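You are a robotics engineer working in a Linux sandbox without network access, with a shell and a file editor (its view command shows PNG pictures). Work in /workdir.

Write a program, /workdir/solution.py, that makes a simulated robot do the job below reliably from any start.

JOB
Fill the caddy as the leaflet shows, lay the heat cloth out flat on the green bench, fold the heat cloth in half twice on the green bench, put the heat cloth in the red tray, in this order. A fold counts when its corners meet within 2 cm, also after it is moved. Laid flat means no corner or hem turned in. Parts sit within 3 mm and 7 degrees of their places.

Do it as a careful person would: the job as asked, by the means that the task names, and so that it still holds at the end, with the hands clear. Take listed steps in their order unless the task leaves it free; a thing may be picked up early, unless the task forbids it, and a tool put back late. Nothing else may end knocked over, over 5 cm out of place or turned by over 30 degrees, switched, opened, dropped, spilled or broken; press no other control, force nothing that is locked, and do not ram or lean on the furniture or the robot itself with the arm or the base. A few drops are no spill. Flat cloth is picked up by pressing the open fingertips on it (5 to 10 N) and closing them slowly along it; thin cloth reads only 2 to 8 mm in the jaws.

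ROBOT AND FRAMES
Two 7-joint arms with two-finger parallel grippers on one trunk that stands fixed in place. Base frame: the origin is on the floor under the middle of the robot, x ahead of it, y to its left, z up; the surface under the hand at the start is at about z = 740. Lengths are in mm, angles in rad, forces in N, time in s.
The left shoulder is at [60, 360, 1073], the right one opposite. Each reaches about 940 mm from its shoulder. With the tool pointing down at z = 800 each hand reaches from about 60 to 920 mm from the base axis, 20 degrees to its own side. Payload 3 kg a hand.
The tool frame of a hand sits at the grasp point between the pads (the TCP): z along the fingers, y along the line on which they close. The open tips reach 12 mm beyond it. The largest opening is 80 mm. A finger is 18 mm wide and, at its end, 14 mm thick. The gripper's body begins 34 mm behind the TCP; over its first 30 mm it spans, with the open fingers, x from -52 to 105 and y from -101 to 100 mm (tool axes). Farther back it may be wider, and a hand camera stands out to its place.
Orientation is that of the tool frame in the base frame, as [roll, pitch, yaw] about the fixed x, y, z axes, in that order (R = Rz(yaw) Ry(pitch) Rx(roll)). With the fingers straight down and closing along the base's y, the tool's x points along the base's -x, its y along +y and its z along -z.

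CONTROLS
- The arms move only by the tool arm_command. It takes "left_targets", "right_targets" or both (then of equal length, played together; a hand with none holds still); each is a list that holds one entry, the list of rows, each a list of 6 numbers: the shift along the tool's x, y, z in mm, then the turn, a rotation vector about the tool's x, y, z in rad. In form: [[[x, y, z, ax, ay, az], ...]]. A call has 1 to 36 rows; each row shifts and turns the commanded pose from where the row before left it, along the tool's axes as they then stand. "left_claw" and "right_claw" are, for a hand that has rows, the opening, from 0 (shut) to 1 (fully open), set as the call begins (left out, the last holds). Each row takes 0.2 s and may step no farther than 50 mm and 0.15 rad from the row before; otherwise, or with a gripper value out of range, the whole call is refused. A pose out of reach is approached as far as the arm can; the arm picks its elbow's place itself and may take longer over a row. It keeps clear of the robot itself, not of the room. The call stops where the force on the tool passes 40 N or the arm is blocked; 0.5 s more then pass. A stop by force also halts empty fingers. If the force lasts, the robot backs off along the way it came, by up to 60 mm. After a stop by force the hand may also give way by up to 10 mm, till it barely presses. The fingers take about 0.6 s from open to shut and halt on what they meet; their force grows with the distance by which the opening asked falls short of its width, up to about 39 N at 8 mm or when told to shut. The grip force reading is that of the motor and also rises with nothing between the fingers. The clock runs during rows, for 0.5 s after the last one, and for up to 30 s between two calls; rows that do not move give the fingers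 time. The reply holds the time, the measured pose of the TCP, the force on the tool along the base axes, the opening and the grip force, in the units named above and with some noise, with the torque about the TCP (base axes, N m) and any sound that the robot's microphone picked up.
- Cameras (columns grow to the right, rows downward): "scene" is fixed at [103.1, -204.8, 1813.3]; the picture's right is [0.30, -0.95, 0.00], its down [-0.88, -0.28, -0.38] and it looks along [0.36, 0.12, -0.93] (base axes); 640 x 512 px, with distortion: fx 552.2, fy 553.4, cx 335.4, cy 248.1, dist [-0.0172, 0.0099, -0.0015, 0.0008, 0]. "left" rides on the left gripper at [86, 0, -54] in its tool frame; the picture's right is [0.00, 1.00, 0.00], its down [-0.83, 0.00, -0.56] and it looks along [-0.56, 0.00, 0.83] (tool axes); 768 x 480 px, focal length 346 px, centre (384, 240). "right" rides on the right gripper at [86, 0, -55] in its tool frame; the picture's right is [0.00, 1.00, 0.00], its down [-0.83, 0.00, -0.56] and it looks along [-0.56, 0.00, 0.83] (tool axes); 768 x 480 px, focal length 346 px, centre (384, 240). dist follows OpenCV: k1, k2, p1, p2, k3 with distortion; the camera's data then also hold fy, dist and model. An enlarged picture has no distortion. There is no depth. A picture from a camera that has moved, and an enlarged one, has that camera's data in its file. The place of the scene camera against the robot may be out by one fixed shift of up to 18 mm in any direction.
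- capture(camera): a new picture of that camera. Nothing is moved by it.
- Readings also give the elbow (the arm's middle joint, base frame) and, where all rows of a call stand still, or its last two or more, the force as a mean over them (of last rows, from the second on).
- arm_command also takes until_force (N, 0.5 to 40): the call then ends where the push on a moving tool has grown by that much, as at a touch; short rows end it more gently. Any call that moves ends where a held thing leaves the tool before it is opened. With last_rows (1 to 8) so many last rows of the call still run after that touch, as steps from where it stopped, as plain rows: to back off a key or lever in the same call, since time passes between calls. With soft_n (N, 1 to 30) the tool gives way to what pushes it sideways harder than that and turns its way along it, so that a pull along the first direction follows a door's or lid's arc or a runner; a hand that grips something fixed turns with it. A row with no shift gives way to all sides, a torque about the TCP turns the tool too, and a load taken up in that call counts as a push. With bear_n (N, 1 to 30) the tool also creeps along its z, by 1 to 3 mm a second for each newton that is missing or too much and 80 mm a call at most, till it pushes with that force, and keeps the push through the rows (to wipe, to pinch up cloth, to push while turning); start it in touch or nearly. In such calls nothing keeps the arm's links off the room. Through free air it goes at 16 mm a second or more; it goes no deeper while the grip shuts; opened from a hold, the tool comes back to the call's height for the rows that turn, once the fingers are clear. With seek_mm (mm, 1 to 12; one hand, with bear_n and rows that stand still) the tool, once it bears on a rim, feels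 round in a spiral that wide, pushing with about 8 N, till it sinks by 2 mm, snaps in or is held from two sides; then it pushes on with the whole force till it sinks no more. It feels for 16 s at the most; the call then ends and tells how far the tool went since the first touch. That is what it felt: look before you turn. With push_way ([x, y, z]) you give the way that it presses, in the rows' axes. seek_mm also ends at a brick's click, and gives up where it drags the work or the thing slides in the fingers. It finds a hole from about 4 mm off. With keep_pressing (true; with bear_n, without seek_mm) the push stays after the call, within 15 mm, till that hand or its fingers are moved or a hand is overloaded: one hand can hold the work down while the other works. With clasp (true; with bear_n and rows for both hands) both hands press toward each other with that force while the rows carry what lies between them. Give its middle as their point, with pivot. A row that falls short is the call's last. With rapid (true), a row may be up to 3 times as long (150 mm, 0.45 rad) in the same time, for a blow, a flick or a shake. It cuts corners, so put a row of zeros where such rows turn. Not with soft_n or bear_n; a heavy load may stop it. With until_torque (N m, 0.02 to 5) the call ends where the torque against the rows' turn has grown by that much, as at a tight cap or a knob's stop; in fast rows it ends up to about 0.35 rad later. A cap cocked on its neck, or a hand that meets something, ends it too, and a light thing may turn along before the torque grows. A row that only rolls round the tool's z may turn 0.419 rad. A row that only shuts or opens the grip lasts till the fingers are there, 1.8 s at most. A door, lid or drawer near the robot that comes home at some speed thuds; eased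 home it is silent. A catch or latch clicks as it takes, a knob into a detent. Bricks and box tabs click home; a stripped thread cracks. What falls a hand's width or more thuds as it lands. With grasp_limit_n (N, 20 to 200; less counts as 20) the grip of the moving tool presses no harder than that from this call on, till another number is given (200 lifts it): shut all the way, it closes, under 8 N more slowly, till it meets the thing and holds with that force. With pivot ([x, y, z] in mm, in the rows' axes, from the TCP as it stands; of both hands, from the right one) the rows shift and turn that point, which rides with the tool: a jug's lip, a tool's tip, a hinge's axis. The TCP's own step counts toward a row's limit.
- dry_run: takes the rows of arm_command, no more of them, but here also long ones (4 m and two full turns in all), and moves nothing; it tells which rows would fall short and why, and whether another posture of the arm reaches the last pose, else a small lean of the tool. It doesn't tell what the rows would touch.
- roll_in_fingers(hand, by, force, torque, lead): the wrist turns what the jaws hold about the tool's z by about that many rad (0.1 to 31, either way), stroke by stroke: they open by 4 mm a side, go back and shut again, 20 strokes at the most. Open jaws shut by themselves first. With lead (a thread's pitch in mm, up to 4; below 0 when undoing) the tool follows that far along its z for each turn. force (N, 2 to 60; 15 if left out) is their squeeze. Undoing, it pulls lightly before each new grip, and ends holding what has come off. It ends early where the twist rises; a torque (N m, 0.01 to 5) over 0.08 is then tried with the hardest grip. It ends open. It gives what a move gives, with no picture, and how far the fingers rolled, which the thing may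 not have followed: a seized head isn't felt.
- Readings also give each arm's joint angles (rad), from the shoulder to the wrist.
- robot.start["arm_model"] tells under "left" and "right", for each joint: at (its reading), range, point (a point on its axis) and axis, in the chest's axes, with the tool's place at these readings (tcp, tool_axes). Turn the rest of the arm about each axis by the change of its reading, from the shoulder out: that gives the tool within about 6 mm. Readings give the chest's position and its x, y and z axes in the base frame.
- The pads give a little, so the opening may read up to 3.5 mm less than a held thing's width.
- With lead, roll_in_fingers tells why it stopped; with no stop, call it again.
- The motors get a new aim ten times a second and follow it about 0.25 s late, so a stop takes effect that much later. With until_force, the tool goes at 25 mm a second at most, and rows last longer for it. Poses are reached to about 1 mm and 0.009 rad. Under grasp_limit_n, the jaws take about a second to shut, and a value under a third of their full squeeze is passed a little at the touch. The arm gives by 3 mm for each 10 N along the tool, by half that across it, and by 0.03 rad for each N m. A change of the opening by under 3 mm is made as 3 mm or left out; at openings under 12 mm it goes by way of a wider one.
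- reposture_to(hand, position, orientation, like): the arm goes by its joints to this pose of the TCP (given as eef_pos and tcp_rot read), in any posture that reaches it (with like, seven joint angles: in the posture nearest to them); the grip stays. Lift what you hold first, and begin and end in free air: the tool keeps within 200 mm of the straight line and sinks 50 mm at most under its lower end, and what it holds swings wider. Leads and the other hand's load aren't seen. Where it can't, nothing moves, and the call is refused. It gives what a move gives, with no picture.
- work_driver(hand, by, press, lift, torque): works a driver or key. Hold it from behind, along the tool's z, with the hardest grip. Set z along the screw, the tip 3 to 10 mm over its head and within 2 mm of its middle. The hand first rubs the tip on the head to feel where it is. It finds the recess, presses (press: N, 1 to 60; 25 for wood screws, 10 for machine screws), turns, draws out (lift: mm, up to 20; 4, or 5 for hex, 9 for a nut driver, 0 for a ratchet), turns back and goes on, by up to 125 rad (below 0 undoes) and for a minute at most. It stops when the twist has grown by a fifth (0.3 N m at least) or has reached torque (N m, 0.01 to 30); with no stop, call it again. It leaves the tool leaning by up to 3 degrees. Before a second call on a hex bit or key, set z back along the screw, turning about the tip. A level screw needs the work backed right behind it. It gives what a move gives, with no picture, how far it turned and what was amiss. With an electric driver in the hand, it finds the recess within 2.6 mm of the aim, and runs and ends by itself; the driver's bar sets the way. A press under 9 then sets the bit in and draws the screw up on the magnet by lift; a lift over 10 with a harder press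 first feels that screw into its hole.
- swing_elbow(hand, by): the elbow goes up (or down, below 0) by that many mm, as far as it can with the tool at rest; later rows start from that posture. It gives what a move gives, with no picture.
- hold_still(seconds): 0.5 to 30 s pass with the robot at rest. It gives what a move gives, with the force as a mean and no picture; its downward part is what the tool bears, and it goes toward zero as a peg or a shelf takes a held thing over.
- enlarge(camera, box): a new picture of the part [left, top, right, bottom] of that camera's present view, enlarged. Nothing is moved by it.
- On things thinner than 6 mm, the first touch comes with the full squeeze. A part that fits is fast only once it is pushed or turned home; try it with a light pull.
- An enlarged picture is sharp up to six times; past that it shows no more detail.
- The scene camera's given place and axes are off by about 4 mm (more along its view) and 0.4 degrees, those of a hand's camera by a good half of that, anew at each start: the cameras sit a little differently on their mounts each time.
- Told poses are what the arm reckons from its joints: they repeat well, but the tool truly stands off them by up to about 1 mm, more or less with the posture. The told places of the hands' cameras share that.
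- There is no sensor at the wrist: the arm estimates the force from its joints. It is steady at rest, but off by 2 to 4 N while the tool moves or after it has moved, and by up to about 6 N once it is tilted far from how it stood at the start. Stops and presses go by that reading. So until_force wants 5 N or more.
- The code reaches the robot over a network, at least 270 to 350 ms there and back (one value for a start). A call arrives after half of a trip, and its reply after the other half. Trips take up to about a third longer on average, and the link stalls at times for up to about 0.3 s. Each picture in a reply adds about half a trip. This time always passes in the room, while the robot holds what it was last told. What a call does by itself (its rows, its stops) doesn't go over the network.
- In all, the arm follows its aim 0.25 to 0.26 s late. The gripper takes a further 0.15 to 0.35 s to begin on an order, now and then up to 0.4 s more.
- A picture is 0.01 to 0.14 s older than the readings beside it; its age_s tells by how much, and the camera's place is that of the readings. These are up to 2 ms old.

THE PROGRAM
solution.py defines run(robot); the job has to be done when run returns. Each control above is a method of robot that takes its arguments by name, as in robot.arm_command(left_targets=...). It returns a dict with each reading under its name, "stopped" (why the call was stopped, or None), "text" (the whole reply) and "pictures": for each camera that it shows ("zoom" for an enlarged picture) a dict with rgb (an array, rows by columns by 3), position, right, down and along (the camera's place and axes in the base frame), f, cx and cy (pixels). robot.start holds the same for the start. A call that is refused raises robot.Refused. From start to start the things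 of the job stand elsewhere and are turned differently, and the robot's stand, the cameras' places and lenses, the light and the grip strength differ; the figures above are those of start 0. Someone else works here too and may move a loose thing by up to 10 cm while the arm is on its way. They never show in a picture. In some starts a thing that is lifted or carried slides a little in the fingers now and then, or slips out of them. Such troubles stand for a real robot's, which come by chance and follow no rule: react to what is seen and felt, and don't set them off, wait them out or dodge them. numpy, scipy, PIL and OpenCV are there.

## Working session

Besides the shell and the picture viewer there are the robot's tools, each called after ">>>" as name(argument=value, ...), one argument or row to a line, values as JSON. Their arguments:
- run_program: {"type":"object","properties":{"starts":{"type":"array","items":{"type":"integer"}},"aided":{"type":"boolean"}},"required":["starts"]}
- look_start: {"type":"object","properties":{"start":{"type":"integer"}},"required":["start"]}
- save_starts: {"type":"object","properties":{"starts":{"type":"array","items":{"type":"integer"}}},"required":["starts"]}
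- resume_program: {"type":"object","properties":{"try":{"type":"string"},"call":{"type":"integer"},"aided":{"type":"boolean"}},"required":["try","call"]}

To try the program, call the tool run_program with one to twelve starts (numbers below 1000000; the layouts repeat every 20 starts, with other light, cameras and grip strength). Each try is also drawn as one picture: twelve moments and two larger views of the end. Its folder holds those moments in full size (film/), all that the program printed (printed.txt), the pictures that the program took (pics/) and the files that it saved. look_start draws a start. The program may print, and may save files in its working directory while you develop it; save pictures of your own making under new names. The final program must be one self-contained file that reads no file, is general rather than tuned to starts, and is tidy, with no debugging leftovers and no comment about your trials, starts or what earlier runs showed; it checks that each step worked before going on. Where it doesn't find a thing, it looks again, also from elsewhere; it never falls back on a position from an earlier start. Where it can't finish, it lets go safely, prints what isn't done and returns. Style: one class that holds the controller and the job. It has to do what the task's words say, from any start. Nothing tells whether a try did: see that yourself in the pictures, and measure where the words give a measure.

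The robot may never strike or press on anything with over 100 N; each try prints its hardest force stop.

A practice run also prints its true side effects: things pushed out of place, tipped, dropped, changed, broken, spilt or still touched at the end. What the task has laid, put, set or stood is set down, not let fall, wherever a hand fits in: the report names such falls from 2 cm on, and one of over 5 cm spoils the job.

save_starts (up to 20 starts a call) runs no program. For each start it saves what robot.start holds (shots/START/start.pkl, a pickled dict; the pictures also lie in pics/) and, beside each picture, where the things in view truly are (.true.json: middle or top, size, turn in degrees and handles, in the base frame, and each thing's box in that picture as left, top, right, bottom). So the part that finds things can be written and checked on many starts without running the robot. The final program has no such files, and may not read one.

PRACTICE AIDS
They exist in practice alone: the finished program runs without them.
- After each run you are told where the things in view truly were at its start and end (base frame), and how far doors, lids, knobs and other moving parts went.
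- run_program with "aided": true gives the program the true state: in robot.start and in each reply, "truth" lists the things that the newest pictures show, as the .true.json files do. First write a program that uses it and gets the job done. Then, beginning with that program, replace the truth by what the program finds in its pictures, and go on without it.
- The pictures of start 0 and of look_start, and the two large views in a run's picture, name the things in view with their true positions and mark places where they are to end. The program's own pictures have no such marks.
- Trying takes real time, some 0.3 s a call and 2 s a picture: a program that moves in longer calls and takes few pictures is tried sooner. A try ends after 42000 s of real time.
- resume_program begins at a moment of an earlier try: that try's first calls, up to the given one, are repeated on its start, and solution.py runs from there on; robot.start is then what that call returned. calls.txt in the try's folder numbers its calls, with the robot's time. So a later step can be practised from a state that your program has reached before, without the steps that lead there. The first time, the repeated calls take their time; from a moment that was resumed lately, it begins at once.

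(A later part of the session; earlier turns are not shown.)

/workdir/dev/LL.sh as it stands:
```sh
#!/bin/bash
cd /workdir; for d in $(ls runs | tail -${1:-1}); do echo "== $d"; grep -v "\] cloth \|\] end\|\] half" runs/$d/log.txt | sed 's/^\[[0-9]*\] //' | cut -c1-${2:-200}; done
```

>>> run_program(
  starts=[201,202,203,204,205,206,207,208,209,210,213,215],
  aided=true,
)

```text
start 201: the program ran to its end; ended at 2046 s after 815 calls; force stops 2, the hardest at 51 N; side effects: none; picture: runs/123_start201/film.png
truly, at the start (base frame, mm): wooden caddy middle [622.0, 442.0, 757.0], turned 170.0 degrees; green stringer tube middle [615.0, 309.0, 797.0], turned -89.0 degrees; red stringer tube middle [674.0, 297.0, 797.0], turned -68.0 degrees; blue stringer tube middle [591.0, 164.0, 797.0], turned -65.0 degrees; black stringer tube middle [718.0, 58.0, 797.0], turned -79.0 degrees; short candle middle [504.0, 272.0, 779.0], turned -123.0 degrees; short candle middle [383.0, 342.0, 779.0], turned -121.0 degrees; candle block middle [603.0, 235.0, 765.0], turned 101.0 degrees; glue bottle middle [425.0, 175.0, 784.0], turned -49.0 degrees; heat cloth middle [546.0, -106.0, 760.0], its own corners [[539.0, -5.0, 741.0], [491.0, -136.0, 753.0], [505.0, -260.0, 762.0], [667.0, -60.0, 741.0]], 37% lying open; green bench top [670.0, -57.0, 740.0], turned 90.0 degrees; kit tray top [540.0, -435.0, 744.0], turned -90.0 degrees; red tray middle [540.0, -435.0, 755.0], turned -90.0 degrees; leaflet middle [867.0, 215.0, 873.0], turned -89.0 degrees
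truly, at the end (base frame, mm): wooden caddy middle [625.0, 442.0, 757.0], turned 169.0 degrees; green stringer tube middle [557.0, 426.0, 805.0], turned -90.0 degrees; red stringer tube middle [682.0, 403.0, 805.0], turned -68.0 degrees; blue stringer tube middle [599.0, 418.0, 805.0], turned -65.0 degrees; black stringer tube middle [640.0, 412.0, 805.0], turned -80.0 degrees; short candle middle [649.0, 466.0, 787.0], turned -101.0 degrees; short candle middle [690.0, 459.0, 787.0], turned -116.0 degrees; candle block middle [612.0, 474.0, 773.0], turned 170.0 degrees; glue bottle middle [572.0, 482.0, 792.0], turned -50.0 degrees; heat cloth middle [532.0, 60.0, 742.0], its own corners [[697.0, 229.0, 750.0], [377.0, 208.0, 764.0], [369.0, -114.0, 741.0], [697.0, -88.0, 755.0]], 96% lying open; green bench top [670.0, -57.0, 740.0], turned 90.0 degrees; kit tray top [542.0, -438.0, 744.0], turned -90.0 degrees; red tray middle [542.0, -438.0, 755.0], turned -90.0 degrees

start 202: the program ran to its end; ended at 553 s after 253 calls; force stops 0; side effects: none; picture: runs/123_start202/film.png
truly, at the start (base frame, mm): wooden caddy middle [596.0, 366.0, 757.0], turned 86.0 degrees; green stringer tube middle [702.0, 461.0, 797.0], turned -86.0 degrees; red stringer tube middle [698.0, 403.0, 797.0], turned -86.0 degrees; blue stringer tube middle [703.0, 346.0, 797.0], turned -56.0 degrees; black stringer tube middle [728.0, 124.0, 797.0], turned -104.0 degrees; short candle middle [531.0, 549.0, 779.0], turned -94.0 degrees; short candle middle [591.0, 498.0, 779.0], turned -55.0 degrees; candle block middle [506.0, 127.0, 765.0], turned -53.0 degrees; glue bottle middle [572.0, 576.0, 784.0], turned -100.0 degrees; heat cloth middle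 [589.0, 22.0, 760.0], its own corners [[553.0, 127.0, 747.0], [508.0, 3.0, 746.0], [546.0, -110.0, 741.0], [729.0, 63.0, 741.0]], 34% lying open; green bench top [720.0, 43.0, 740.0], turned 90.0 degrees; kit tray top [590.0, -335.0, 744.0], turned -90.0 degrees; leaflet middle [875.0, 408.0, 873.0], turned -97.0 degrees
truly, at the end (base frame, mm): wooden caddy middle [595.0, 366.0, 757.0], turned 86.0 degrees; red stringer tube middle [563.0, 305.0, 805.0], turned -85.0 degrees; blue stringer tube middle [568.0, 389.0, 805.0], turned -45.0 degrees; black stringer tube middle [565.0, 347.0, 805.0], turned -102.0 degrees; short candle middle [618.0, 304.0, 787.0], turned -92.0 degrees; short candle middle [621.0, 344.0, 787.0], turned -142.0 degrees; candle block middle [624.0, 383.0, 773.0], turned -94.0 degrees; glue bottle middle [626.0, 424.0, 792.0], turned -99.0 degrees; heat cloth middle [582.0, 38.0, 742.0], its own corners [[418.0, 210.0, 741.0], [416.0, -119.0, 741.0], [745.0, -126.0, 741.0], [750.0, 187.0, 741.0]], 97% lying open; green bench top [720.0, 43.0, 740.0], turned 90.0 degrees; kit tray top [590.0, -336.0, 744.0], turned -90.0 degrees; red tray middle [590.0, -336.0, 755.0], turned -90.0 degrees

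start 203: the program ran to its end; ended at 2051 s after 794 calls; force stops 1, the hardest at 47 N; side effects: none; picture: runs/123_start203/film.png
truly, at the start (base frame, mm): wooden caddy middle [455.0, 296.0, 757.0], turned -107.0 degrees; green stringer tube middle [437.0, 440.0, 797.0], turned -109.0 degrees; red stringer tube middle [579.0, 364.0, 797.0], turned -104.0 degrees; blue stringer tube middle [564.0, 216.0, 797.0], turned -107.0 degrees; black stringer tube middle [669.0, 171.0, 797.0], turned -62.0 degrees; short candle middle [345.0, 414.0, 779.0], turned -54.0 degrees; short candle middle [426.0, 501.0, 779.0], turned -60.0 degrees; candle block middle [261.0, 315.0, 765.0], turned -32.0 degrees; glue bottle middle [310.0, 159.0, 784.0], turned 168.0 degrees; heat cloth middle [496.0, 13.0, 762.0], its own corners [[455.0, 98.0, 749.0], [431.0, -33.0, 743.0], [518.0, -133.0, 741.0], [519.0, 81.0, 741.0]], 29% lying open; green bench top [570.0, 43.0, 740.0], turned 90.0 degrees; kit tray top [440.0, -335.0, 744.0], turned -90.0 degrees; leaflet middle [713.0, 423.0, 873.0], turned -91.0 degrees; red tray middle [440.0, -335.0, 755.0], turned -90.0 degrees
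truly, at the end (base frame, mm): wooden caddy middle [456.0, 299.0, 757.0], turned -108.0 degrees; green stringer tube middle [463.0, 230.0, 805.0], turned -112.0 degrees; red stringer tube middle [502.0, 351.0, 805.0], turned -107.0 degrees; blue stringer tube middle [475.0, 271.0, 805.0], turned -111.0 degrees; black stringer tube middle [488.0, 310.0, 805.0], turned -65.0 degrees; short candle middle [448.0, 365.0, 787.0], turned 24.0 degrees; short candle middle [434.0, 326.0, 787.0], turned -95.0 degrees; candle block middle [423.0, 290.0, 773.0], turned 162.0 degrees; glue bottle middle [410.0, 252.0, 792.0], turned 151.0 degrees; heat cloth middle [477.0, -24.0, 742.0], its own corners [[606.0, 168.0, 741.0], [661.0, -152.0, 757.0], [346.0, -214.0, 741.0], [301.0, 87.0, 758.0]], 93% lying open; green bench top [570.0, 43.0, 740.0], turned 90.0 degrees; kit tray top [442.0, -335.0, 744.0], turned -90.0 degrees; red tray middle [442.0, -335.0, 755.0], turned -90.0 degrees; leaflet middle [713.0, 423.0, 873.0], turned -91.0 degrees

start 204: the program ran to its end; ended at 2041 s after 826 calls; force stops 2, the hardest at 62 N; side effects: none; picture: runs/123_start204/film.png
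truly, at the start (base frame, mm): wooden caddy middle [451.0, 182.0, 757.0], turned 85.0 degrees; green stringer tube middle [710.0, 236.0, 797.0], turned -69.0 degrees; red stringer tube middle [616.0, 190.0, 797.0], turned -118.0 degrees; blue stringer tube middle [639.0, 237.0, 797.0], turned -107.0 degrees; black stringer tube middle [556.0, 89.0, 797.0], turned -58.0 degrees; short candle middle [382.0, 335.0, 779.0], turned -106.0 degrees; short candle middle [522.0, 311.0, 779.0], turned -74.0 degrees; candle block middle [358.0, 236.0, 765.0], turned 84.0 degrees; glue bottle middle [470.0, 465.0, 784.0], turned 47.0 degrees; heat cloth middle [550.0, -50.0, 760.0], its own corners [[518.0, 44.0, 748.0], [477.0, -81.0, 742.0], [569.0, -206.0, 741.0], [650.0, 25.0, 741.0]], 32% lying open; green bench top [670.0, -57.0, 740.0], turned 90.0 degrees; kit tray top [540.0, -435.0, 744.0], turned -90.0 degrees; red tray middle [540.0, -435.0, 755.0], turned -90.0 degrees; leaflet middle [847.0, 226.0, 873.0], turned -92.0 degrees
truly, at the end (base frame, mm): wooden caddy middle [453.0, 182.0, 757.0], turned 83.0 degrees; green stringer tube middle [432.0, 247.0, 805.0], turned -71.0 degrees; red stringer tube middle [417.0, 123.0, 805.0], turned -119.0 degrees; blue stringer tube middle [427.0, 207.0, 805.0], turned -108.0 degrees; black stringer tube middle [423.0, 164.0, 805.0], turned -60.0 degrees; short candle middle [478.0, 160.0, 787.0], turned -136.0 degrees; short candle middle [474.0, 119.0, 787.0], turned -75.0 degrees; candle block middle [483.0, 197.0, 773.0], turned 84.0 degrees; glue bottle middle [488.0, 238.0, 792.0], turned 47.0 degrees; heat cloth middle [479.0, -181.0, 748.0], its own corners [[479.0, -283.0, 744.0], [421.0, -28.0, 741.0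], [535.0, -135.0, 743.0], [491.0, -278.0, 741.0]], 48% lying open; green bench top [670.0, -57.0, 740.0], turned 90.0 degrees; kit tray top [541.0, -437.0, 744.0], turned -90.0 degrees; red tray middle [541.0, -437.0, 755.0], turned -90.0 degrees

start 205: the program ran to its end; ended at 2274 s after 919 calls; force stops 1, the hardest at 48 N; side effects: none; picture: runs/123_start205/film.png
truly, at the start (base frame, mm): wooden caddy middle [531.0, 165.0, 757.0], turned 81.0 degrees; green stringer tube middle [609.0, 420.0, 797.0], turned -71.0 degrees; red stringer tube middle [621.0, 305.0, 797.0], turned -116.0 degrees; blue stringer tube middle [691.0, 158.0, 797.0], turned -70.0 degrees; black stringer tube middle [665.0, 112.0, 797.0], turned -74.0 degrees; short candle middle [464.0, 464.0, 779.0], turned -91.0 degrees; short candle middle [431.0, 255.0, 779.0], turned -122.0 degrees; candle block middle [650.0, 478.0, 765.0], turned 20.0 degrees; glue bottle middle [556.0, 418.0, 784.0], turned -143.0 degrees; heat cloth middle [563.0, -28.0, 759.0], its own corners [[559.0, 71.0, 750.0], [470.0, -30.0, 741.0], [527.0, -172.0, 741.0], [660.0, -26.0, 741.0]], 38% lying open; green bench top [670.0, -7.0, 740.0], turned 90.0 degrees; kit tray top [540.0, -385.0, 744.0], turned -90.0 degrees; leaflet middle [833.0, 195.0, 873.0], turned -88.0 degrees; red tray middle [540.0, -385.0, 755.0], turned -90.0 degrees
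truly, at the end (base frame, mm): wooden caddy middle [532.0, 164.0, 757.0], turned 81.0 degrees; green stringer tube middle [513.0, 231.0, 805.0], turned -71.0 degrees; red stringer tube middle [494.0, 106.0, 805.0], turned -115.0 degrees; blue stringer tube middle [507.0, 189.0, 805.0], turned -69.0 degrees; black stringer tube middle [500.0, 148.0, 805.0], turned -74.0 degrees; short candle middle [550.0, 100.0, 787.0], turned -91.0 degrees; short candle middle [556.0, 140.0, 787.0], turned -121.0 degrees; candle block middle [563.0, 178.0, 773.0], turned -9.0 degrees; glue bottle middle [569.0, 218.0, 792.0], turned -141.0 degrees; heat cloth middle [534.0, -380.0, 748.0], its own corners [[609.0, -300.0, 748.0], [610.0, -296.0, 754.0], [609.0, -295.0, 755.0], [602.0, -293.0, 748.0]], 26% lying open; green bench top [670.0, -7.0, 740.0], turned 90.0 degrees; kit tray top [542.0, -386.0, 744.0], turned -90.0 degrees; red tray middle [542.0, -386.0, 755.0], turned -90.0 degrees

start 206: the program ran to its end; ended at 2052 s after 793 calls; force stops 6, the hardest at 54 N; side effects: none; picture: runs/123_start206/film.png
truly, at the start (base frame, mm): wooden caddy middle [446.0, 227.0, 757.0], turned -84.0 degrees; green stringer tube middle [590.0, 392.0, 797.0], turned -123.0 degrees; red stringer tube middle [572.0, 202.0, 797.0], turned -84.0 degrees; blue stringer tube middle [609.0, 295.0, 797.0], turned -84.0 degrees; black stringer tube middle [630.0, 222.0, 797.0], turned -128.0 degrees; short candle middle [399.0, 441.0, 779.0], turned -66.0 degrees; short candle middle [312.0, 361.0, 779.0], turned -79.0 degrees; candle block middle [590.0, 520.0, 765.0], turned -145.0 degrees; glue bottle middle [324.0, 151.0, 784.0], turned 113.0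 degrees; heat cloth middle [581.0, -35.0, 758.0], its own corners [[565.0, 28.0, 741.0], [535.0, -104.0, 752.0], [598.0, -187.0, 741.0], [690.0, 71.0, 741.0]], 37% lying open; green bench top [620.0, -7.0, 740.0], turned 90.0 degrees; kit tray top [490.0, -385.0, 744.0], turned -90.0 degrees; leaflet middle [806.0, 271.0, 873.0], turned -97.0 degrees; red tray middle [490.0, -385.0, 755.0], turned -90.0 degrees
truly, at the end (base frame, mm): wooden caddy middle [448.0, 225.0, 757.0], turned -85.0 degrees; green stringer tube middle [482.0, 165.0, 805.0], turned -123.0 degrees; red stringer tube middle [472.0, 290.0, 805.0], turned -84.0 degrees; blue stringer tube middle [478.0, 207.0, 805.0], turned -86.0 degrees; black stringer tube middle [474.0, 248.0, 805.0], turned -127.0 degrees; short candle middle [418.0, 242.0, 787.0], turned -116.0 degrees; short candle middle [416.0, 282.0, 787.0], turned 142.0 degrees; candle block middle [422.0, 204.0, 773.0], turned -175.0 degrees; glue bottle middle [426.0, 164.0, 792.0], turned 112.0 degrees; heat cloth middle [502.0, -119.0, 742.0], its own corners [[351.0, 62.0, 741.0], [326.0, -270.0, 741.0], [640.0, -299.0, 755.0], [671.0, 16.0, 752.0]], 93% lying open; green bench top [620.0, -7.0, 740.0], turned 90.0 degrees; kit tray top [491.0, -384.0, 744.0], turned -90.0 degrees; red tray middle [491.0, -384.0, 755.0], turned -90.0 degrees

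start 207: the program ran to its end; ended at 2072 s after 813 calls; force stops 1, the hardest at 52 N; side effects: none; picture: runs/123_start207/film.png
truly, at the start (base frame, mm): wooden caddy middle [425.0, 160.0, 757.0], turned -64.0 degrees; green stringer tube middle [485.0, 374.0, 797.0], turned -62.0 degrees; red stringer tube middle [593.0, 285.0, 797.0], turned -114.0 degrees; blue stringer tube middle [574.0, 229.0, 797.0], turned -60.0 degrees; black stringer tube middle [553.0, 113.0, 797.0], turned -92.0 degrees; short candle middle [424.0, 359.0, 779.0], turned -79.0 degrees; short candle middle [279.0, 314.0, 779.0], turned -125.0 degrees; candle block middle [618.0, 75.0, 765.0], turned 82.0 degrees; glue bottle middle [507.0, 304.0, 784.0], turned 15.0 degrees; heat cloth middle [498.0, -114.0, 763.0], its own corners [[503.0, -33.0, 741.0], [423.0, -134.0, 741.0], [492.0, -257.0, 741.0], [569.0, -38.0, 741.0]], 26% lying open; green bench top [570.0, -57.0, 740.0], turned 90.0 degrees; kit tray top [440.0, -435.0, 744.0], turned -90.0 degrees; leaflet middle [774.0, 292.0, 873.0], turned -85.0 degrees; red tray middle [440.0, -435.0, 755.0], turned -90.0 degrees
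truly, at the end (base frame, mm): wooden caddy middle [422.0, 165.0, 757.0], turned -65.0 degrees; green stringer tube middle [474.0, 120.0, 805.0], turned -63.0 degrees; red stringer tube middle [421.0, 234.0, 805.0], turned -113.0 degrees; blue stringer tube middle [456.0, 158.0, 805.0], turned -60.0 degrees; black stringer tube middle [438.0, 195.0, 805.0], turned -92.0 degrees; short candle middle [389.0, 170.0, 787.0], turned -119.0 degrees; short candle middle [372.0, 207.0, 787.0], turned 141.0 degrees; candle block middle [404.0, 136.0, 773.0], turned 115.0 degrees; glue bottle middle [422.0, 100.0, 792.0], turned 15.0 degrees; heat cloth middle [521.0, -131.0, 742.0], its own corners [[308.0, -31.0, 748.0], [613.0, 78.0, 756.0], [737.0, -225.0, 743.0], [428.0, -322.0, 745.0]], 98% lying open; green bench top [570.0, -57.0, 740.0], turned 90.0 degrees; kit tray top [441.0, -438.0, 744.0], turned -90.0 degrees; red tray middle [441.0, -438.0, 755.0], turned -90.0 degrees; leaflet middle [774.0, 292.0, 873.0], turned -85.0 degrees

start 208: the program ran to its end; ended at 925 s after 371 calls; force stops 0; side effects: none; picture: runs/123_start208/film.png
truly, at the start (base frame, mm): wooden caddy middle [492.0, 326.0, 757.0], turned -89.0 degrees; green stringer tube middle [668.0, 486.0, 797.0], turned -87.0 degrees; red stringer tube middle [721.0, 427.0, 797.0], turned -87.0 degrees; blue stringer tube middle [665.0, 398.0, 797.0], turned -61.0 degrees; black stringer tube middle [650.0, 316.0, 797.0], turned -108.0 degrees; short candle middle [441.0, 580.0, 779.0], turned -115.0 degrees; short candle middle [352.0, 464.0, 779.0], turned -64.0 degrees; candle block middle [693.0, 231.0, 765.0], turned -144.0 degrees; glue bottle middle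 [551.0, 538.0, 784.0], turned -169.0 degrees; heat cloth middle [561.0, 25.0, 758.0], its own corners [[534.0, 115.0, 741.0], [492.0, -28.0, 741.0], [585.0, -119.0, 741.0], [669.0, 106.0, 741.0]], 33% lying open; green bench top [670.0, 93.0, 740.0], turned 90.0 degrees; kit tray top [540.0, -285.0, 744.0], turned -90.0 degrees; leaflet middle [862.0, 405.0, 873.0], turned -86.0 degrees; red tray middle [540.0, -285.0, 755.0], turned -90.0 degrees
truly, at the end (base frame, mm): wooden caddy middle [495.0, 327.0, 757.0], turned -89.0 degrees; green stringer tube middle [525.0, 264.0, 805.0], turned -86.0 degrees; red stringer tube middle [522.0, 391.0, 805.0], turned -87.0 degrees; blue stringer tube middle [524.0, 306.0, 805.0], turned -60.0 degrees; black stringer tube middle [523.0, 348.0, 805.0], turned -107.0 degrees; short candle middle [465.0, 386.0, 787.0], turned -113.0 degrees; short candle middle [467.0, 345.0, 787.0], turned -153.0 degrees; candle block middle [467.0, 308.0, 773.0], turned -178.0 degrees; glue bottle middle [469.0, 267.0, 792.0], turned -168.0 degrees; heat cloth middle [534.0, -278.0, 748.0], its own corners [[602.0, -190.0, 747.0], [611.0, -195.0, 747.0], [608.0, -198.0, 749.0], [602.0, -190.0, 745.0]], 26% lying open; green bench top [670.0, 93.0, 740.0], turned 90.0 degrees; kit tray top [540.0, -284.0, 744.0], turned -90.0 degrees; red tray middle [540.0, -284.0, 755.0], turned -90.0 degrees

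start 209: the program ran to its end; ended at 824 s after 354 calls; force stops 0; side effects: none; picture: runs/123_start209/film.png
truly, at the start (base frame, mm): wooden caddy middle [580.0, 441.0, 757.0], turned 126.0 degrees; green stringer tube middle [741.0, 432.0, 797.0], turned -65.0 degrees; red stringer tube middle [730.0, 391.0, 797.0], turned -91.0 degrees; blue stringer tube middle [643.0, 191.0, 797.0], turned -107.0 degrees; black stringer tube middle [755.0, 119.0, 797.0], turned -72.0 degrees; short candle middle [448.0, 495.0, 779.0], turned -93.0 degrees; short candle middle [440.0, 378.0, 779.0], turned -80.0 degrees; candle block middle [577.0, 227.0, 765.0], turned -7.0 degrees; glue bottle middle [508.0, 84.0, 784.0], turned -35.0 degrees; heat cloth middle [610.0, 59.0, 759.0], its own corners [[569.0, 108.0, 741.0], [542.0, 26.0, 744.0], [646.0, -66.0, 741.0], [699.0, 174.0, 741.0]], 32% lying open; green bench top [720.0, 43.0, 740.0], turned 90.0 degrees; kit tray top [590.0, -335.0, 744.0], turned -90.0 degrees; red tray middle [590.0, -335.0, 755.0], turned -90.0 degrees; leaflet middle [911.0, 369.0, 873.0], turned -88.0 degrees
truly, at the end (base frame, mm): wooden caddy middle [581.0, 438.0, 757.0], turned 125.0 degrees; green stringer tube middle [522.0, 474.0, 805.0], turned -65.0 degrees; red stringer tube middle [594.0, 370.0, 805.0], turned -92.0 degrees; blue stringer tube middle [546.0, 439.0, 805.0], turned -109.0 degrees; black stringer tube middle [570.0, 405.0, 805.0], turned -73.0 degrees; short candle middle [616.0, 439.0, 787.0], turned -145.0 degrees; short candle middle [638.0, 405.0, 787.0], turned -78.0 degrees; candle block middle [594.0, 470.0, 773.0], turned 34.0 degrees; glue bottle middle [570.0,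 503.0, 792.0], turned 0.0 degrees; heat cloth middle [582.0, -338.0, 747.0], its own corners [[659.0, -255.0, 747.0], [657.0, -252.0, 751.0], [654.0, -252.0, 752.0], [656.0, -254.0, 746.0]], 26% lying open; green bench top [720.0, 43.0, 740.0], turned 90.0 degrees; kit tray top [590.0, -338.0, 744.0], turned -90.0 degrees; red tray middle [590.0, -338.0, 755.0], turned -90.0 degrees

start 210: the program ran to its end; ended at 2039 s after 790 calls; force stops 0; side effects: none; picture: runs/123_start210/film.png
truly, at the start (base frame, mm): wooden caddy middle [469.0, 394.0, 757.0], turned 88.0 degrees; green stringer tube middle [564.0, 405.0, 797.0], turned -91.0 degrees; red stringer tube middle [566.0, 348.0, 797.0], turned -87.0 degrees; blue stringer tube middle [515.0, 185.0, 797.0], turned -56.0 degrees; black stringer tube middle [507.0, 238.0, 797.0], turned -64.0 degrees; short candle middle [290.0, 386.0, 779.0], turned -112.0 degrees; short candle middle [366.0, 433.0, 779.0], turned -116.0 degrees; candle block middle [412.0, 204.0, 765.0], turned -146.0 degrees; glue bottle middle [269.0, 276.0, 784.0], turned 101.0 degrees; heat cloth middle [508.0, -64.0, 759.0], its own corners [[496.0, -2.0, 741.0], [446.0, -122.0, 747.0], [509.0, -206.0, 741.0], [565.0, 8.0, 741.0]], 30% lying open; green bench top [570.0, -7.0, 740.0], turned 90.0 degrees; kit tray top [440.0, -385.0, 744.0], turned -90.0 degrees; leaflet middle [708.0, 362.0, 873.0], turned -87.0 degrees; red tray middle [440.0, -385.0, 755.0], turned -90.0 degrees
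truly, at the end (base frame, mm): wooden caddy middle [469.0, 391.0, 757.0], turned 87.0 degrees; green stringer tube middle [444.0, 456.0, 805.0], turned -95.0 degrees; red stringer tube middle [438.0, 330.0, 805.0], turned -89.0 degrees; blue stringer tube middle [442.0, 414.0, 805.0], turned -59.0 degrees; black stringer tube middle [440.0, 372.0, 805.0], turned -68.0 degrees; short candle middle [495.0, 330.0, 787.0], turned -114.0 degrees; short candle middle [495.0, 371.0, 787.0], turned -118.0 degrees; candle block middle [499.0, 408.0, 773.0], turned 177.0 degrees; glue bottle middle [501.0, 450.0, 792.0], turned 149.0 degrees; heat cloth middle [448.0, -180.0, 756.0], its own corners [[385.0, -271.0, 749.0], [330.0, -143.0, 752.0], [388.0, -131.0, 746.0], [502.0, -100.0, 757.0]], 25% lying open; green bench top [570.0, -7.0, 740.0], turned 90.0 degrees; kit tray top [441.0, -390.0, 744.0], turned -90.0 degrees; red tray middle [441.0, -390.0, 755.0], turned -90.0 degrees; leaflet middle [751.0, 368.0, 873.0], turned -77.0 degrees

start 213: the program ran to its end; ended at 2113 s after 841 calls; force stops 1, the hardest at 63 N; side effects: none; picture: runs/123_start213/film.png
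truly, at the start (base frame, mm): wooden caddy middle [434.0, 157.0, 757.0], turned -64.0 degrees; green stringer tube middle [513.0, 323.0, 797.0], turned -61.0 degrees; red stringer tube middle [577.0, 330.0, 797.0], turned -77.0 degrees; blue stringer tube middle [555.0, 254.0, 797.0], turned -76.0 degrees; black stringer tube middle [595.0, 169.0, 797.0], turned -117.0 degrees; short candle middle [292.0, 378.0, 779.0], turned -63.0 degrees; short candle middle [433.0, 374.0, 779.0], turned -110.0 degrees; candle block middle [311.0, 76.0, 765.0], turned -175.0 degrees; glue bottle middle [300.0, 159.0, 784.0], turned -57.0 degrees; heat cloth middle [472.0, -73.0, 758.0], its own corners [[408.0, 42.0, 742.0], [391.0, -91.0, 744.0], [483.0, -220.0, 741.0], [561.0, 18.0, 741.0]], 36% lying open; green bench top [570.0, -57.0, 740.0], turned 90.0 degrees; kit tray top [440.0, -435.0, 744.0], turned -90.0 degrees; leaflet middle [757.0, 215.0, 873.0], turned -94.0 degrees; red tray middle [440.0, -435.0, 755.0], turned -90.0 degrees
truly, at the end (base frame, mm): wooden caddy middle [444.0, 160.0, 757.0], turned -66.0 degrees; green stringer tube middle [496.0, 114.0, 805.0], turned -62.0 degrees; red stringer tube middle [444.0, 229.0, 805.0], turned -79.0 degrees; blue stringer tube middle [478.0, 153.0, 805.0], turned -78.0 degrees; black stringer tube middle [460.0, 191.0, 805.0], turned -117.0 degrees; short candle middle [394.0, 203.0, 787.0], turned -156.0 degrees; short candle middle [410.0, 166.0, 787.0], turned -104.0 degrees; candle block middle [426.0, 132.0, 773.0], turned 114.0 degrees; glue bottle middle [444.0, 94.0, 792.0], turned -57.0 degrees; heat cloth middle [494.0, -132.0, 751.0], its own corners [[422.0, -321.0, 741.0], [521.0, -175.0,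 741.0], [539.0, 23.0, 768.0], [465.0, -111.0, 742.0]], 38% lying open; green bench top [570.0, -57.0, 740.0], turned 90.0 degrees; kit tray top [441.0, -437.0, 744.0], turned -90.0 degrees; red tray middle [441.0, -437.0, 755.0], turned -90.0 degrees; leaflet middle [757.0, 215.0, 873.0], turned -94.0 degrees

start 215: the program ran to its end; ended at 2043 s after 778 calls; force stops 2, the hardest at 60 N; side effects: none; picture: runs/123_start215/film.png
truly, at the start (base frame, mm): wooden caddy middle [396.0, 235.0, 757.0], turned -165.0 degrees; green stringer tube middle [642.0, 458.0, 797.0], turned -66.0 degrees; red stringer tube middle [553.0, 395.0, 797.0], turned -90.0 degrees; blue stringer tube middle [550.0, 313.0, 797.0], turned -81.0 degrees; black stringer tube middle [554.0, 252.0, 797.0], turned -112.0 degrees; short candle middle [328.0, 518.0, 779.0], turned -118.0 degrees; short candle middle [266.0, 372.0, 779.0], turned -93.0 degrees; candle block middle [417.0, 360.0, 765.0], turned -73.0 degrees; glue bottle middle [415.0, 455.0, 784.0], turned -114.0 degrees; heat cloth middle [448.0, 10.0, 760.0], its own corners [[416.0, 89.0, 767.0], [362.0, -9.0, 745.0], [439.0, -132.0, 741.0], [575.0, 84.0, 741.0]], 34% lying open; green bench top [570.0, 43.0, 740.0], turned 90.0 degrees; kit tray top [440.0, -335.0, 744.0], turned -90.0 degrees; leaflet middle [773.0, 340.0, 873.0], turned -91.0 degrees; red tray middle [440.0, -335.0, 755.0], turned -90.0 degrees
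truly, at the end (base frame, mm): wooden caddy middle [398.0, 236.0, 757.0], turned -165.0 degrees; green stringer tube middle [344.0, 193.0, 805.0], turned -65.0 degrees; red stringer tube middle [467.0, 225.0, 805.0], turned -90.0 degrees; blue stringer tube middle [385.0, 204.0, 805.0], turned -81.0 degrees; black stringer tube middle [426.0, 214.0, 805.0], turned -111.0 degrees; short candle middle [448.0, 278.0, 787.0], turned -123.0 degrees; short candle middle [411.0, 268.0, 787.0], turned 7.0 degrees; candle block middle [372.0, 259.0, 773.0], turned -75.0 degrees; glue bottle middle [334.0, 247.0, 792.0], turned -108.0 degrees; heat cloth middle [510.0, -90.0, 744.0], its own corners [[354.0, -223.0, 745.0], [339.0, 46.0, 759.0], [659.0, 80.0, 741.0], [673.0, -245.0, 757.0]], 90% lying open; green bench top [570.0, 43.0, 740.0], turned 90.0 degrees; kit tray top [439.0, -339.0, 744.0], turned -90.0 degrees; red tray middle [439.0, -339.0, 755.0], turned -90.0 degrees
```

```bash
cd /workdir; dev/S2.sh 123; grep -A12 Traceback runs/123_start202/log.txt | tail -8
```

```text
201 !slip C300 |376: .4 hhh .9 hcc r H+9 Q-37 hh |808: .3 hhc .4 hcc .9 hcc r r H+9 hcc |1407: hhc !stop hch hch r !stop hcc !47N r r r .9 r UNF dev time limit
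202 C260 |334: .3 hch r r !stop !stop !stop !stop UNF the right hand cannot get to [ 400. -393. 1080.]
203 C305 |380: .3 hch .8 hcc r r r r hcc r !stop r hcc r H+35 Q-25 hc !stop |1265: .2 hhh .4 hhh .4 hhh .8 hch .8 r .8 r .8 hhc .9 r !stop .9 r !stop .9 r !stop .9 r r UNF dev time limit
204 C265 |342: .3 hcc hcc r H+12 Q-33 hh !stop |757: .2 hcc .5 hch !stop !stop !stop .2 hch .2 hhh hch hcc hch hcc r r r H+11 Q-28 hh !slip !stop |1716: .2 hhc !stop !stop .2 .2 hch !stop .2 hch !stop !stop !stop !stop !stop .2 hhc !stop UNF dev time limit
205 C240 |315: .4 hch hcc r H+11 !stop .2 hc |755: .3 hch .4 hch .5 hhc !stop .4 hch .4 hhc hhc hcc r hcc r r r r hcc H-6 hcc |1845: hcc r H+17 Q+11 Q+11 DONE2243
206 C268 |343: .4 hch hcc r !stop r r !stop hcc r !stop r r hcc r r r r !stop hcc r hcc !40N r r r r r r hcc r r r !54N r r hcc UNF dev time limit
207 C247 |321: hcc hcc !stop r r !52N r H+10 Q-31 hh |836: .3 hhh !slip !slip .7 .7 hhc r .9 r .9 r .9 r .9 r r hcc r r r r r r hcc r r r r r r UNF dev time limit
208 C292 |367: .4 hcc hcc r r H+14 Q+7 Q+11 DONE894
209 C252 |329: .3 hcc !slip hcc r r H+9 Q+8 Q+8 DONE817
210 C246 |322: .3 hch .8 hcc !stop r r r r hcc r !stop r !stop !stop r r r hcc r r r r hcc r r r hcc r r r r r hcc !stop !stop !stop UNF dev time limit
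213 C314 |389: .4 hcc r r H+17 Q+24 Q-23 .2 hh |915: hch .6 .6 hcc !stop !stop .2 .2 hhc !stop .7 hch .8 .8 .8 r .8 r !stop .8 !63N r .8 .8 !stop r .9 hcc r r r r H+9 Q-16 hh !stop !stop |1981: .2 hch !stop UNF dev time limit
215 C297 |373: .4 hcc r hcc r !stop H+6 Q-29 hh !stop |849: .2 hch .4 hch !stop hcc hcc r r r r hhc !stop r r r hcc !stop r r r r r UNF dev time limit
```

```bash
cd /workdir && for s in 201 203 204 205 207 208 209 213 215; do echo "== $s"; grep -E "ironed|FOLDED|quarter to|stack" runs/123_start$s/log.txt | sed 's/  */ /g; s/\[ /[/g' | cut -c1-190; done
```

```text
== 201
[646] ironed ('', [5, 9])
[667] FOLDED 330.0 True [168. 170. 337. 337.] [9. 4.] ('', [4, 9])
[680] quarter to [594.01 -173.51 -70. ] right [422.49 -73.53 754.53 -1. -22. 0. ] [265. -30.31 1016.05 90. 23. 0. ] {2, 3}
[703] stack hang [-18 0 11 -12] [9 0 -8 12] [57 51 49 51] 36 3.3 [-5. -10. -20. -22.]
[716] stack drawn [4 0 17 -11] [-1 0 -11 15] [1 2 5 0] 38 3.3 
[721] stack arc [4 0 17 -12] [0 0 -10 15] [1 3 5 0] 39 3.1 
[725] stack bent [4 0 16 -9] [-2 0 -12 15] [1 2 5 0] 37 3.1 
[749] FOLDED 165.0 False [163. 164. 184. 185.] [30.] ([[0, 0, 0], [-34, -14, 5], [-15, -11, 2], [-19, -10, 1]], [37])
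[1202] ironed ('', [9, 9])
[1224] FOLDED 330.0 True [168. 168. 333. 339.] [5. 8.] ('', [9, 9])
[1237] quarter to [594.01 -173.51 -70. ] right [425. -70.6 754.53 -0.49 -22. 0. ] [265. -30.31 1016.05 90. 23. 0. ] {2, 3}
== 203
[1100] ironed ('', [6, 35])
[1122] FOLDED 330.0 True [168. 169. 332. 341.] [4. 6.] ('', [6, 35])
[1135] quarter to [519.01 -71.51 -70. ] right [558.74 -67.33 754.53 1.53 22. 0. ] [190. 62.31 1016.05 90. -23. 0. ] {0, 1}
[1159] stack hang [-14 0 -11 -8] [6 0 -18 5] [53 47 68 49] 30 3.6 [-9. -6. -6. -25.]
[1182] stack drawn [-4 0 -5 -1] [4 0 -19 4] [5 4 3 11] 25 3.4 
[1188] stack arc [-4 0 -5 -1] [4 0 -19 4] [4 4 3 11] 25 3.4 
[1192] stack bent [-5 0 -6 1] [3 0 -20 4] [2 4 3 9] 25 3.4 
[1216] FOLDED 165.0 False [164. 166. 172. 178.] [13.] ([[0, 0, 4], [-6, -2, 3], [-5, 1, 10], [14, -14, 3]], [25])
== 204
[598] ironed ('', [7, 12])
[620] FOLDED 330.0 True [169. 170. 340. 340.] [3. 9.] ('', [7, 12])
[636] quarter to [624.01 -173.51 -70. ] right [640. -153.11 754.53 180.23 -22. 0. ] [265. -30.31 1016.05 90. 23. 0. ] {0, 3}
[659] stack hang [-13 0 -1 -16] [11 0 1 9] [53 52 52 57] 34 3.2 [26. 20. 15. -8.]
[671] stack drawn [4 0 -6 -25] [-9 0 4 12] [5 4 5 0] 36 3.4 
[677] stack arc [2 0 -5 -25] [-9 0 5 13] [3 3 4 0] 35 3.2 
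[681] stack bent [2 0 -5 -24] [-9 0 5 12] [4 5 5 0] 34 3.2 
[709] FOLDED 165.0 False [165. 168. 169. 174.] [13.] ([[0, 0, 2], [32, 7, 0], [12, 9, 5], [5, 7, 4]], [33])
[1560] ironed ('', [7, 11])
[1581] FOLDED 330.0 True [167. 168. 335. 341.] [4. 9.] ('', [7, 11])
[1598] quarter to [624.01 -173.51 -70. ] right [633.79 -152.64 754.53 179.29 -22. 0. ] [265. -30.31 1016.05 90. 23. 0. ] {0, 1}
[1621] stack hang [-14 0 -9 -22] [3 0 6 13] [57 49 51 55] 52 3.4 [8. 3. -15. -42.]
[1634] stack drawn [8 0 13 -8] [-3 0 -6 13] [0 1 0 3] 28 3.4 
[1640] stack arc [9 0 13 -9] [-2 0 -4 13] [0 1 0 3] 28 3.2 
[1644] stack bent [9 0 13 -9] [-3 0 -6 12] [0 1 0 3] 28 3.2 
[1666] FOLDED 165.0 False [165. 167. 175. 187.] [21.] ([[0, 0, 1], [-9, 2, 0], [14, 7, 2], [-13, 2, 0]], [28])
== 205
[576] ironed ('', [11, 11])
[597] FOLDED 330.0 True [169. 170. 336. 339.] [4. 5.] ('', [11, 11])
[610] quarter to [627.95 -170.49 -60. ] right [618.44 -137.45 754.53 -6.04 22. 0. ] [265. -58.69 1016.05 90. -23. 0. ] {0, 1}
[657] stack hang [-12 0 4 -12] [12 0 -1 12] [51 51 49 51] 40 4.9 [40. 32. 6. 4.]
[1763] ironed ('', [2, 6])
[1784] FOLDED 330.0 False [167. 169. 337. 346.] [5. 9.] ('', [2, 6])
[2039] ironed ('', [8, 17])
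[2059] FOLDED 330.0 True [170. 171. 334. 340.] [3. 7.] ('', [8, 17])
[2078] quarter to [627.95 -170.49 -60. ] right [400.81 -124.74 754.53 175.4 22. 0. ] [265. -58.69 1016.05 90. -23. 0. ] {0, 3}
[2100] stack hang [-18 0 -10 -13] [8 0 3 11] [54 47 52 49] 30 3.5 [-9. -8. -30. -33.]
[2113] stack drawn [-4 0 -1 -2] [5 0 6 8] [2 2 6 8] 10 3.5 
[2117] stack arc [-3 0 0 0] [6 0 5 7] [2 2 6 8] 9 3.5 
[2121] stack bent [-3 0 0 0] [5 0 5 6] [1 2 8 10] 10 3.1 
[2144] FOLDED 165.0 True [164. 167. 170. 173.] [6.] ([[0, 0, 2], [-5, 1, 8], [-7, 1, 10], [-6, -2, 1]], [11])
[2243] FOLDED 165.0 True [166. 170. 171. 171.] [3.] ([[0, 0, 7], [1, 3, 13], [0, 4, 15], [-7, 5, 7]], [11])
== 207
[663] ironed ('', [4, 9])
[683] FOLDED 330.0 True [169. 170. 337. 341.] [3. 7.] ('', [4, 10])
[698] quarter to [524.01 -173.51 -70. ] right [615.48 -107.02 754.53 199.11 -22. 0. ] [192.5 -30.31 1016.05 90. 23. 0. ] {0, 3}
[722] stack hang [-8 0 1 -16] [9 0 -3 8] [47 48 49 53] 23 3.5 [8. 6. -8. -8.]
[745] stack drawn [13 0 -2 -10] [-11 0 2 4] [0 9 8 6] 28 3.5 
[750] stack arc [12 0 -3 -11] [-12 0 4 5] [0 9 7 5] 29 3.5 
[754] stack bent [12 0 -3 -10] [-12 0 4 5] [0 9 8 7] 29 3.5 
[776] FOLDED 165.0 False [159. 165. 170. 170.] [9.] ([[0, 0, 0], [30, 8, 5], [22, 10, 6], [18, 9, 8]], [31])
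== 208
[706] ironed ('', [4, 14])
[727] FOLDED 330.0 True [169. 170. 339. 340.] [5. 7.] ('', [3, 14])
[744] quarter to [624.01 -50.51 -70. ] right [420.01 -10.64 754.53 179.84 22. 0. ] [265. 83.31 1016.05 90. -23. 0. ] {0, 3}
[768] stack hang [-17 0 -5 -14] [1 0 1 0] [57 46 49 56] 38 4.0 [2. -21. -24. -36.]
[780] stack drawn [3 0 6 2] [-4 0 -5 -6] [0 1 1 3] 8 4.0 
[786] stack arc [2 0 5 2] [-4 0 -5 -6] [0 1 1 3] 7 4.0 
[790] stack bent [2 0 5 2] [-4 0 -5 -6] [0 1 1 3] 7 3.6 
[813] FOLDED 165.0 True [165. 169. 170. 171.] [6.] ([[0, 0, 1], [7, 2, 1], [6, -2, 3], [5, 0, 0]], [7])
[894] FOLDED 165.0 True [165. 170. 174. 176.] [6.] ([[0, 0, 6], [9, -6, 6], [7, -8, 8], [0, -1, 4]], [11])
== 209
[627] ironed ('', [2, 9])
[648] FOLDED 330.0 True [168. 169. 334. 338.] [6. 5.] ('', [2, 9])
[664] quarter to [639.01 -74.51 -70. ] right [462.51 -69.03 754.53 179. 22. 0. ] [310. 59.31 1016.05 90. -23. 0. ] {0, 3}
[687] stack hang [-23 0 -8 -18] [10 0 0 7] [54 45 51 53] 29 4.0 [-14. -19. -37. -39.]
[700] stack drawn [-3 0 -2 -5] [1 0 2 4] [2 3 6 7] 7 3.8 
[706] stack arc [-3 0 -2 -5] [2 0 2 4] [2 3 6 7] 8 3.6 
[709] stack bent [-3 0 -1 -4] [2 0 4 6] [0 1 4 5] 8 3.4 
[733] FOLDED 165.0 True [165. 166. 171. 172.] [6.] ([[0, 0, 1], [-4, 1, 5], [-6, -1, 6], [-3, -1, 0]], [8])
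[817] FOLDED 165.0 True [166. 167. 170. 171.] [4.] ([[0, 0, 6], [-2, 3, 10], [-5, 3, 11], [-3, 1, 5]], [8])
== 213
[644] ironed ('', [10, 17])
[665] FOLDED 330.0 True [167. 169. 336. 341.] [2. 7.] ('', [10, 17])
[678] quarter to [526.46 -217.59 -65. ] right [389.66 -196.82 755.18 23.92 -11. 0. ] [192.5 -83.29 1014.95 90. 34. 0. ] {1, 2}
[702] stack hang [-13 0 1 -10] [14 0 7 4] [54 55 49 59] 39 3.6 [35. 26. 20. -3.]
[725] stack drawn [-2 0 4 -12] [-8 0 5 2] [8 9 13 28] 24 3.6 
[731] stack arc [-1 0 3 -12] [-8 0 5 0] [8 10 13 29] 25 3.6 
[735] stack bent [-2 0 3 -10] [-8 0 5 -1] [7 9 12 28] 24 3.6 
[756] FOLDED 165.0 True [164. 166. 170. 170.] [5.] ([[0, 0, 12], [1, -7, 9], [-1, -15, 7], [12, -10, 27]], [24])
[833] FOLDED 165.0 False [160. 163. 177. 180.] [15.] ([[0, 0, 5], [0, -5, 4], [10, -19, 6], [-5, -15, 22]], [23])
[1822] ironed ('', [3, 9])
[1844] FOLDED 330.0 True [168. 170. 336. 341.] [6. 5.] ('', [3, 9])
[1856] quarter to [526.46 -217.59 -65. ] right [389.96 -196.98 755.18 24.18 -11. 0. ] [192.5 -83.29 1014.95 90. 34. 0. ] {0, 1}
[1880] stack hang [-8 0 -1 -11] [-1 0 -6 4] [53 47 52 52] 26 3.3 [-14. -15. -25. -39.]
[1903] stack drawn [2 0 8 8] [-1 0 -11 -5] [6 7 1 11] 15 3.3 
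[1909] stack arc [1 0 9 7] [0 0 -10 -4] [7 8 1 12] 15 3.3 
[1913] stack bent [1 0 8 7] [0 0 -11 -5] [6 8 0 11] 16 3.3 
[1936] FOLDED 165.0 False [159. 166. 179. 179.] [11.] ([[0, 0, 8], [0, 0, 6], [-8, -2, 12], [-12, -7, 1]], [16])
== 215
[685] ironed ('', [6, 6])
[706] FOLDED 330.0 True [169. 169. 336. 338.] [3. 8.] ('', [6, 6])
[719] quarter to [519.01 -104.51 -70. ] right [556.86 -65.77 754.53 4.23 22. 0. ] [190. 29.31 1016.05 90. -23. 0. ] {1, 2}
[742] stack hang [-6 0 -2 -8] [1 0 1 9] [56 52 53 51] 28 4.2 [-6. -16. -34. -32.]
[765] stack drawn [27 0 11 10] [-10 0 6 7] [2 1 3 3] 29 3.4 
[771] stack arc [25 0 12 10] [-11 0 5 6] [2 1 3 3] 28 3.1 
[775] stack bent [25 0 13 11] [-14 0 3 5] [2 1 3 3] 29 3.1 
[799] FOLDED 165.0 False [161. 169. 173. 178.] [18.] ([[0, 0, 3], [23, 5, 2], [0, -12, 1], [2, 1, 3]], [29])
```

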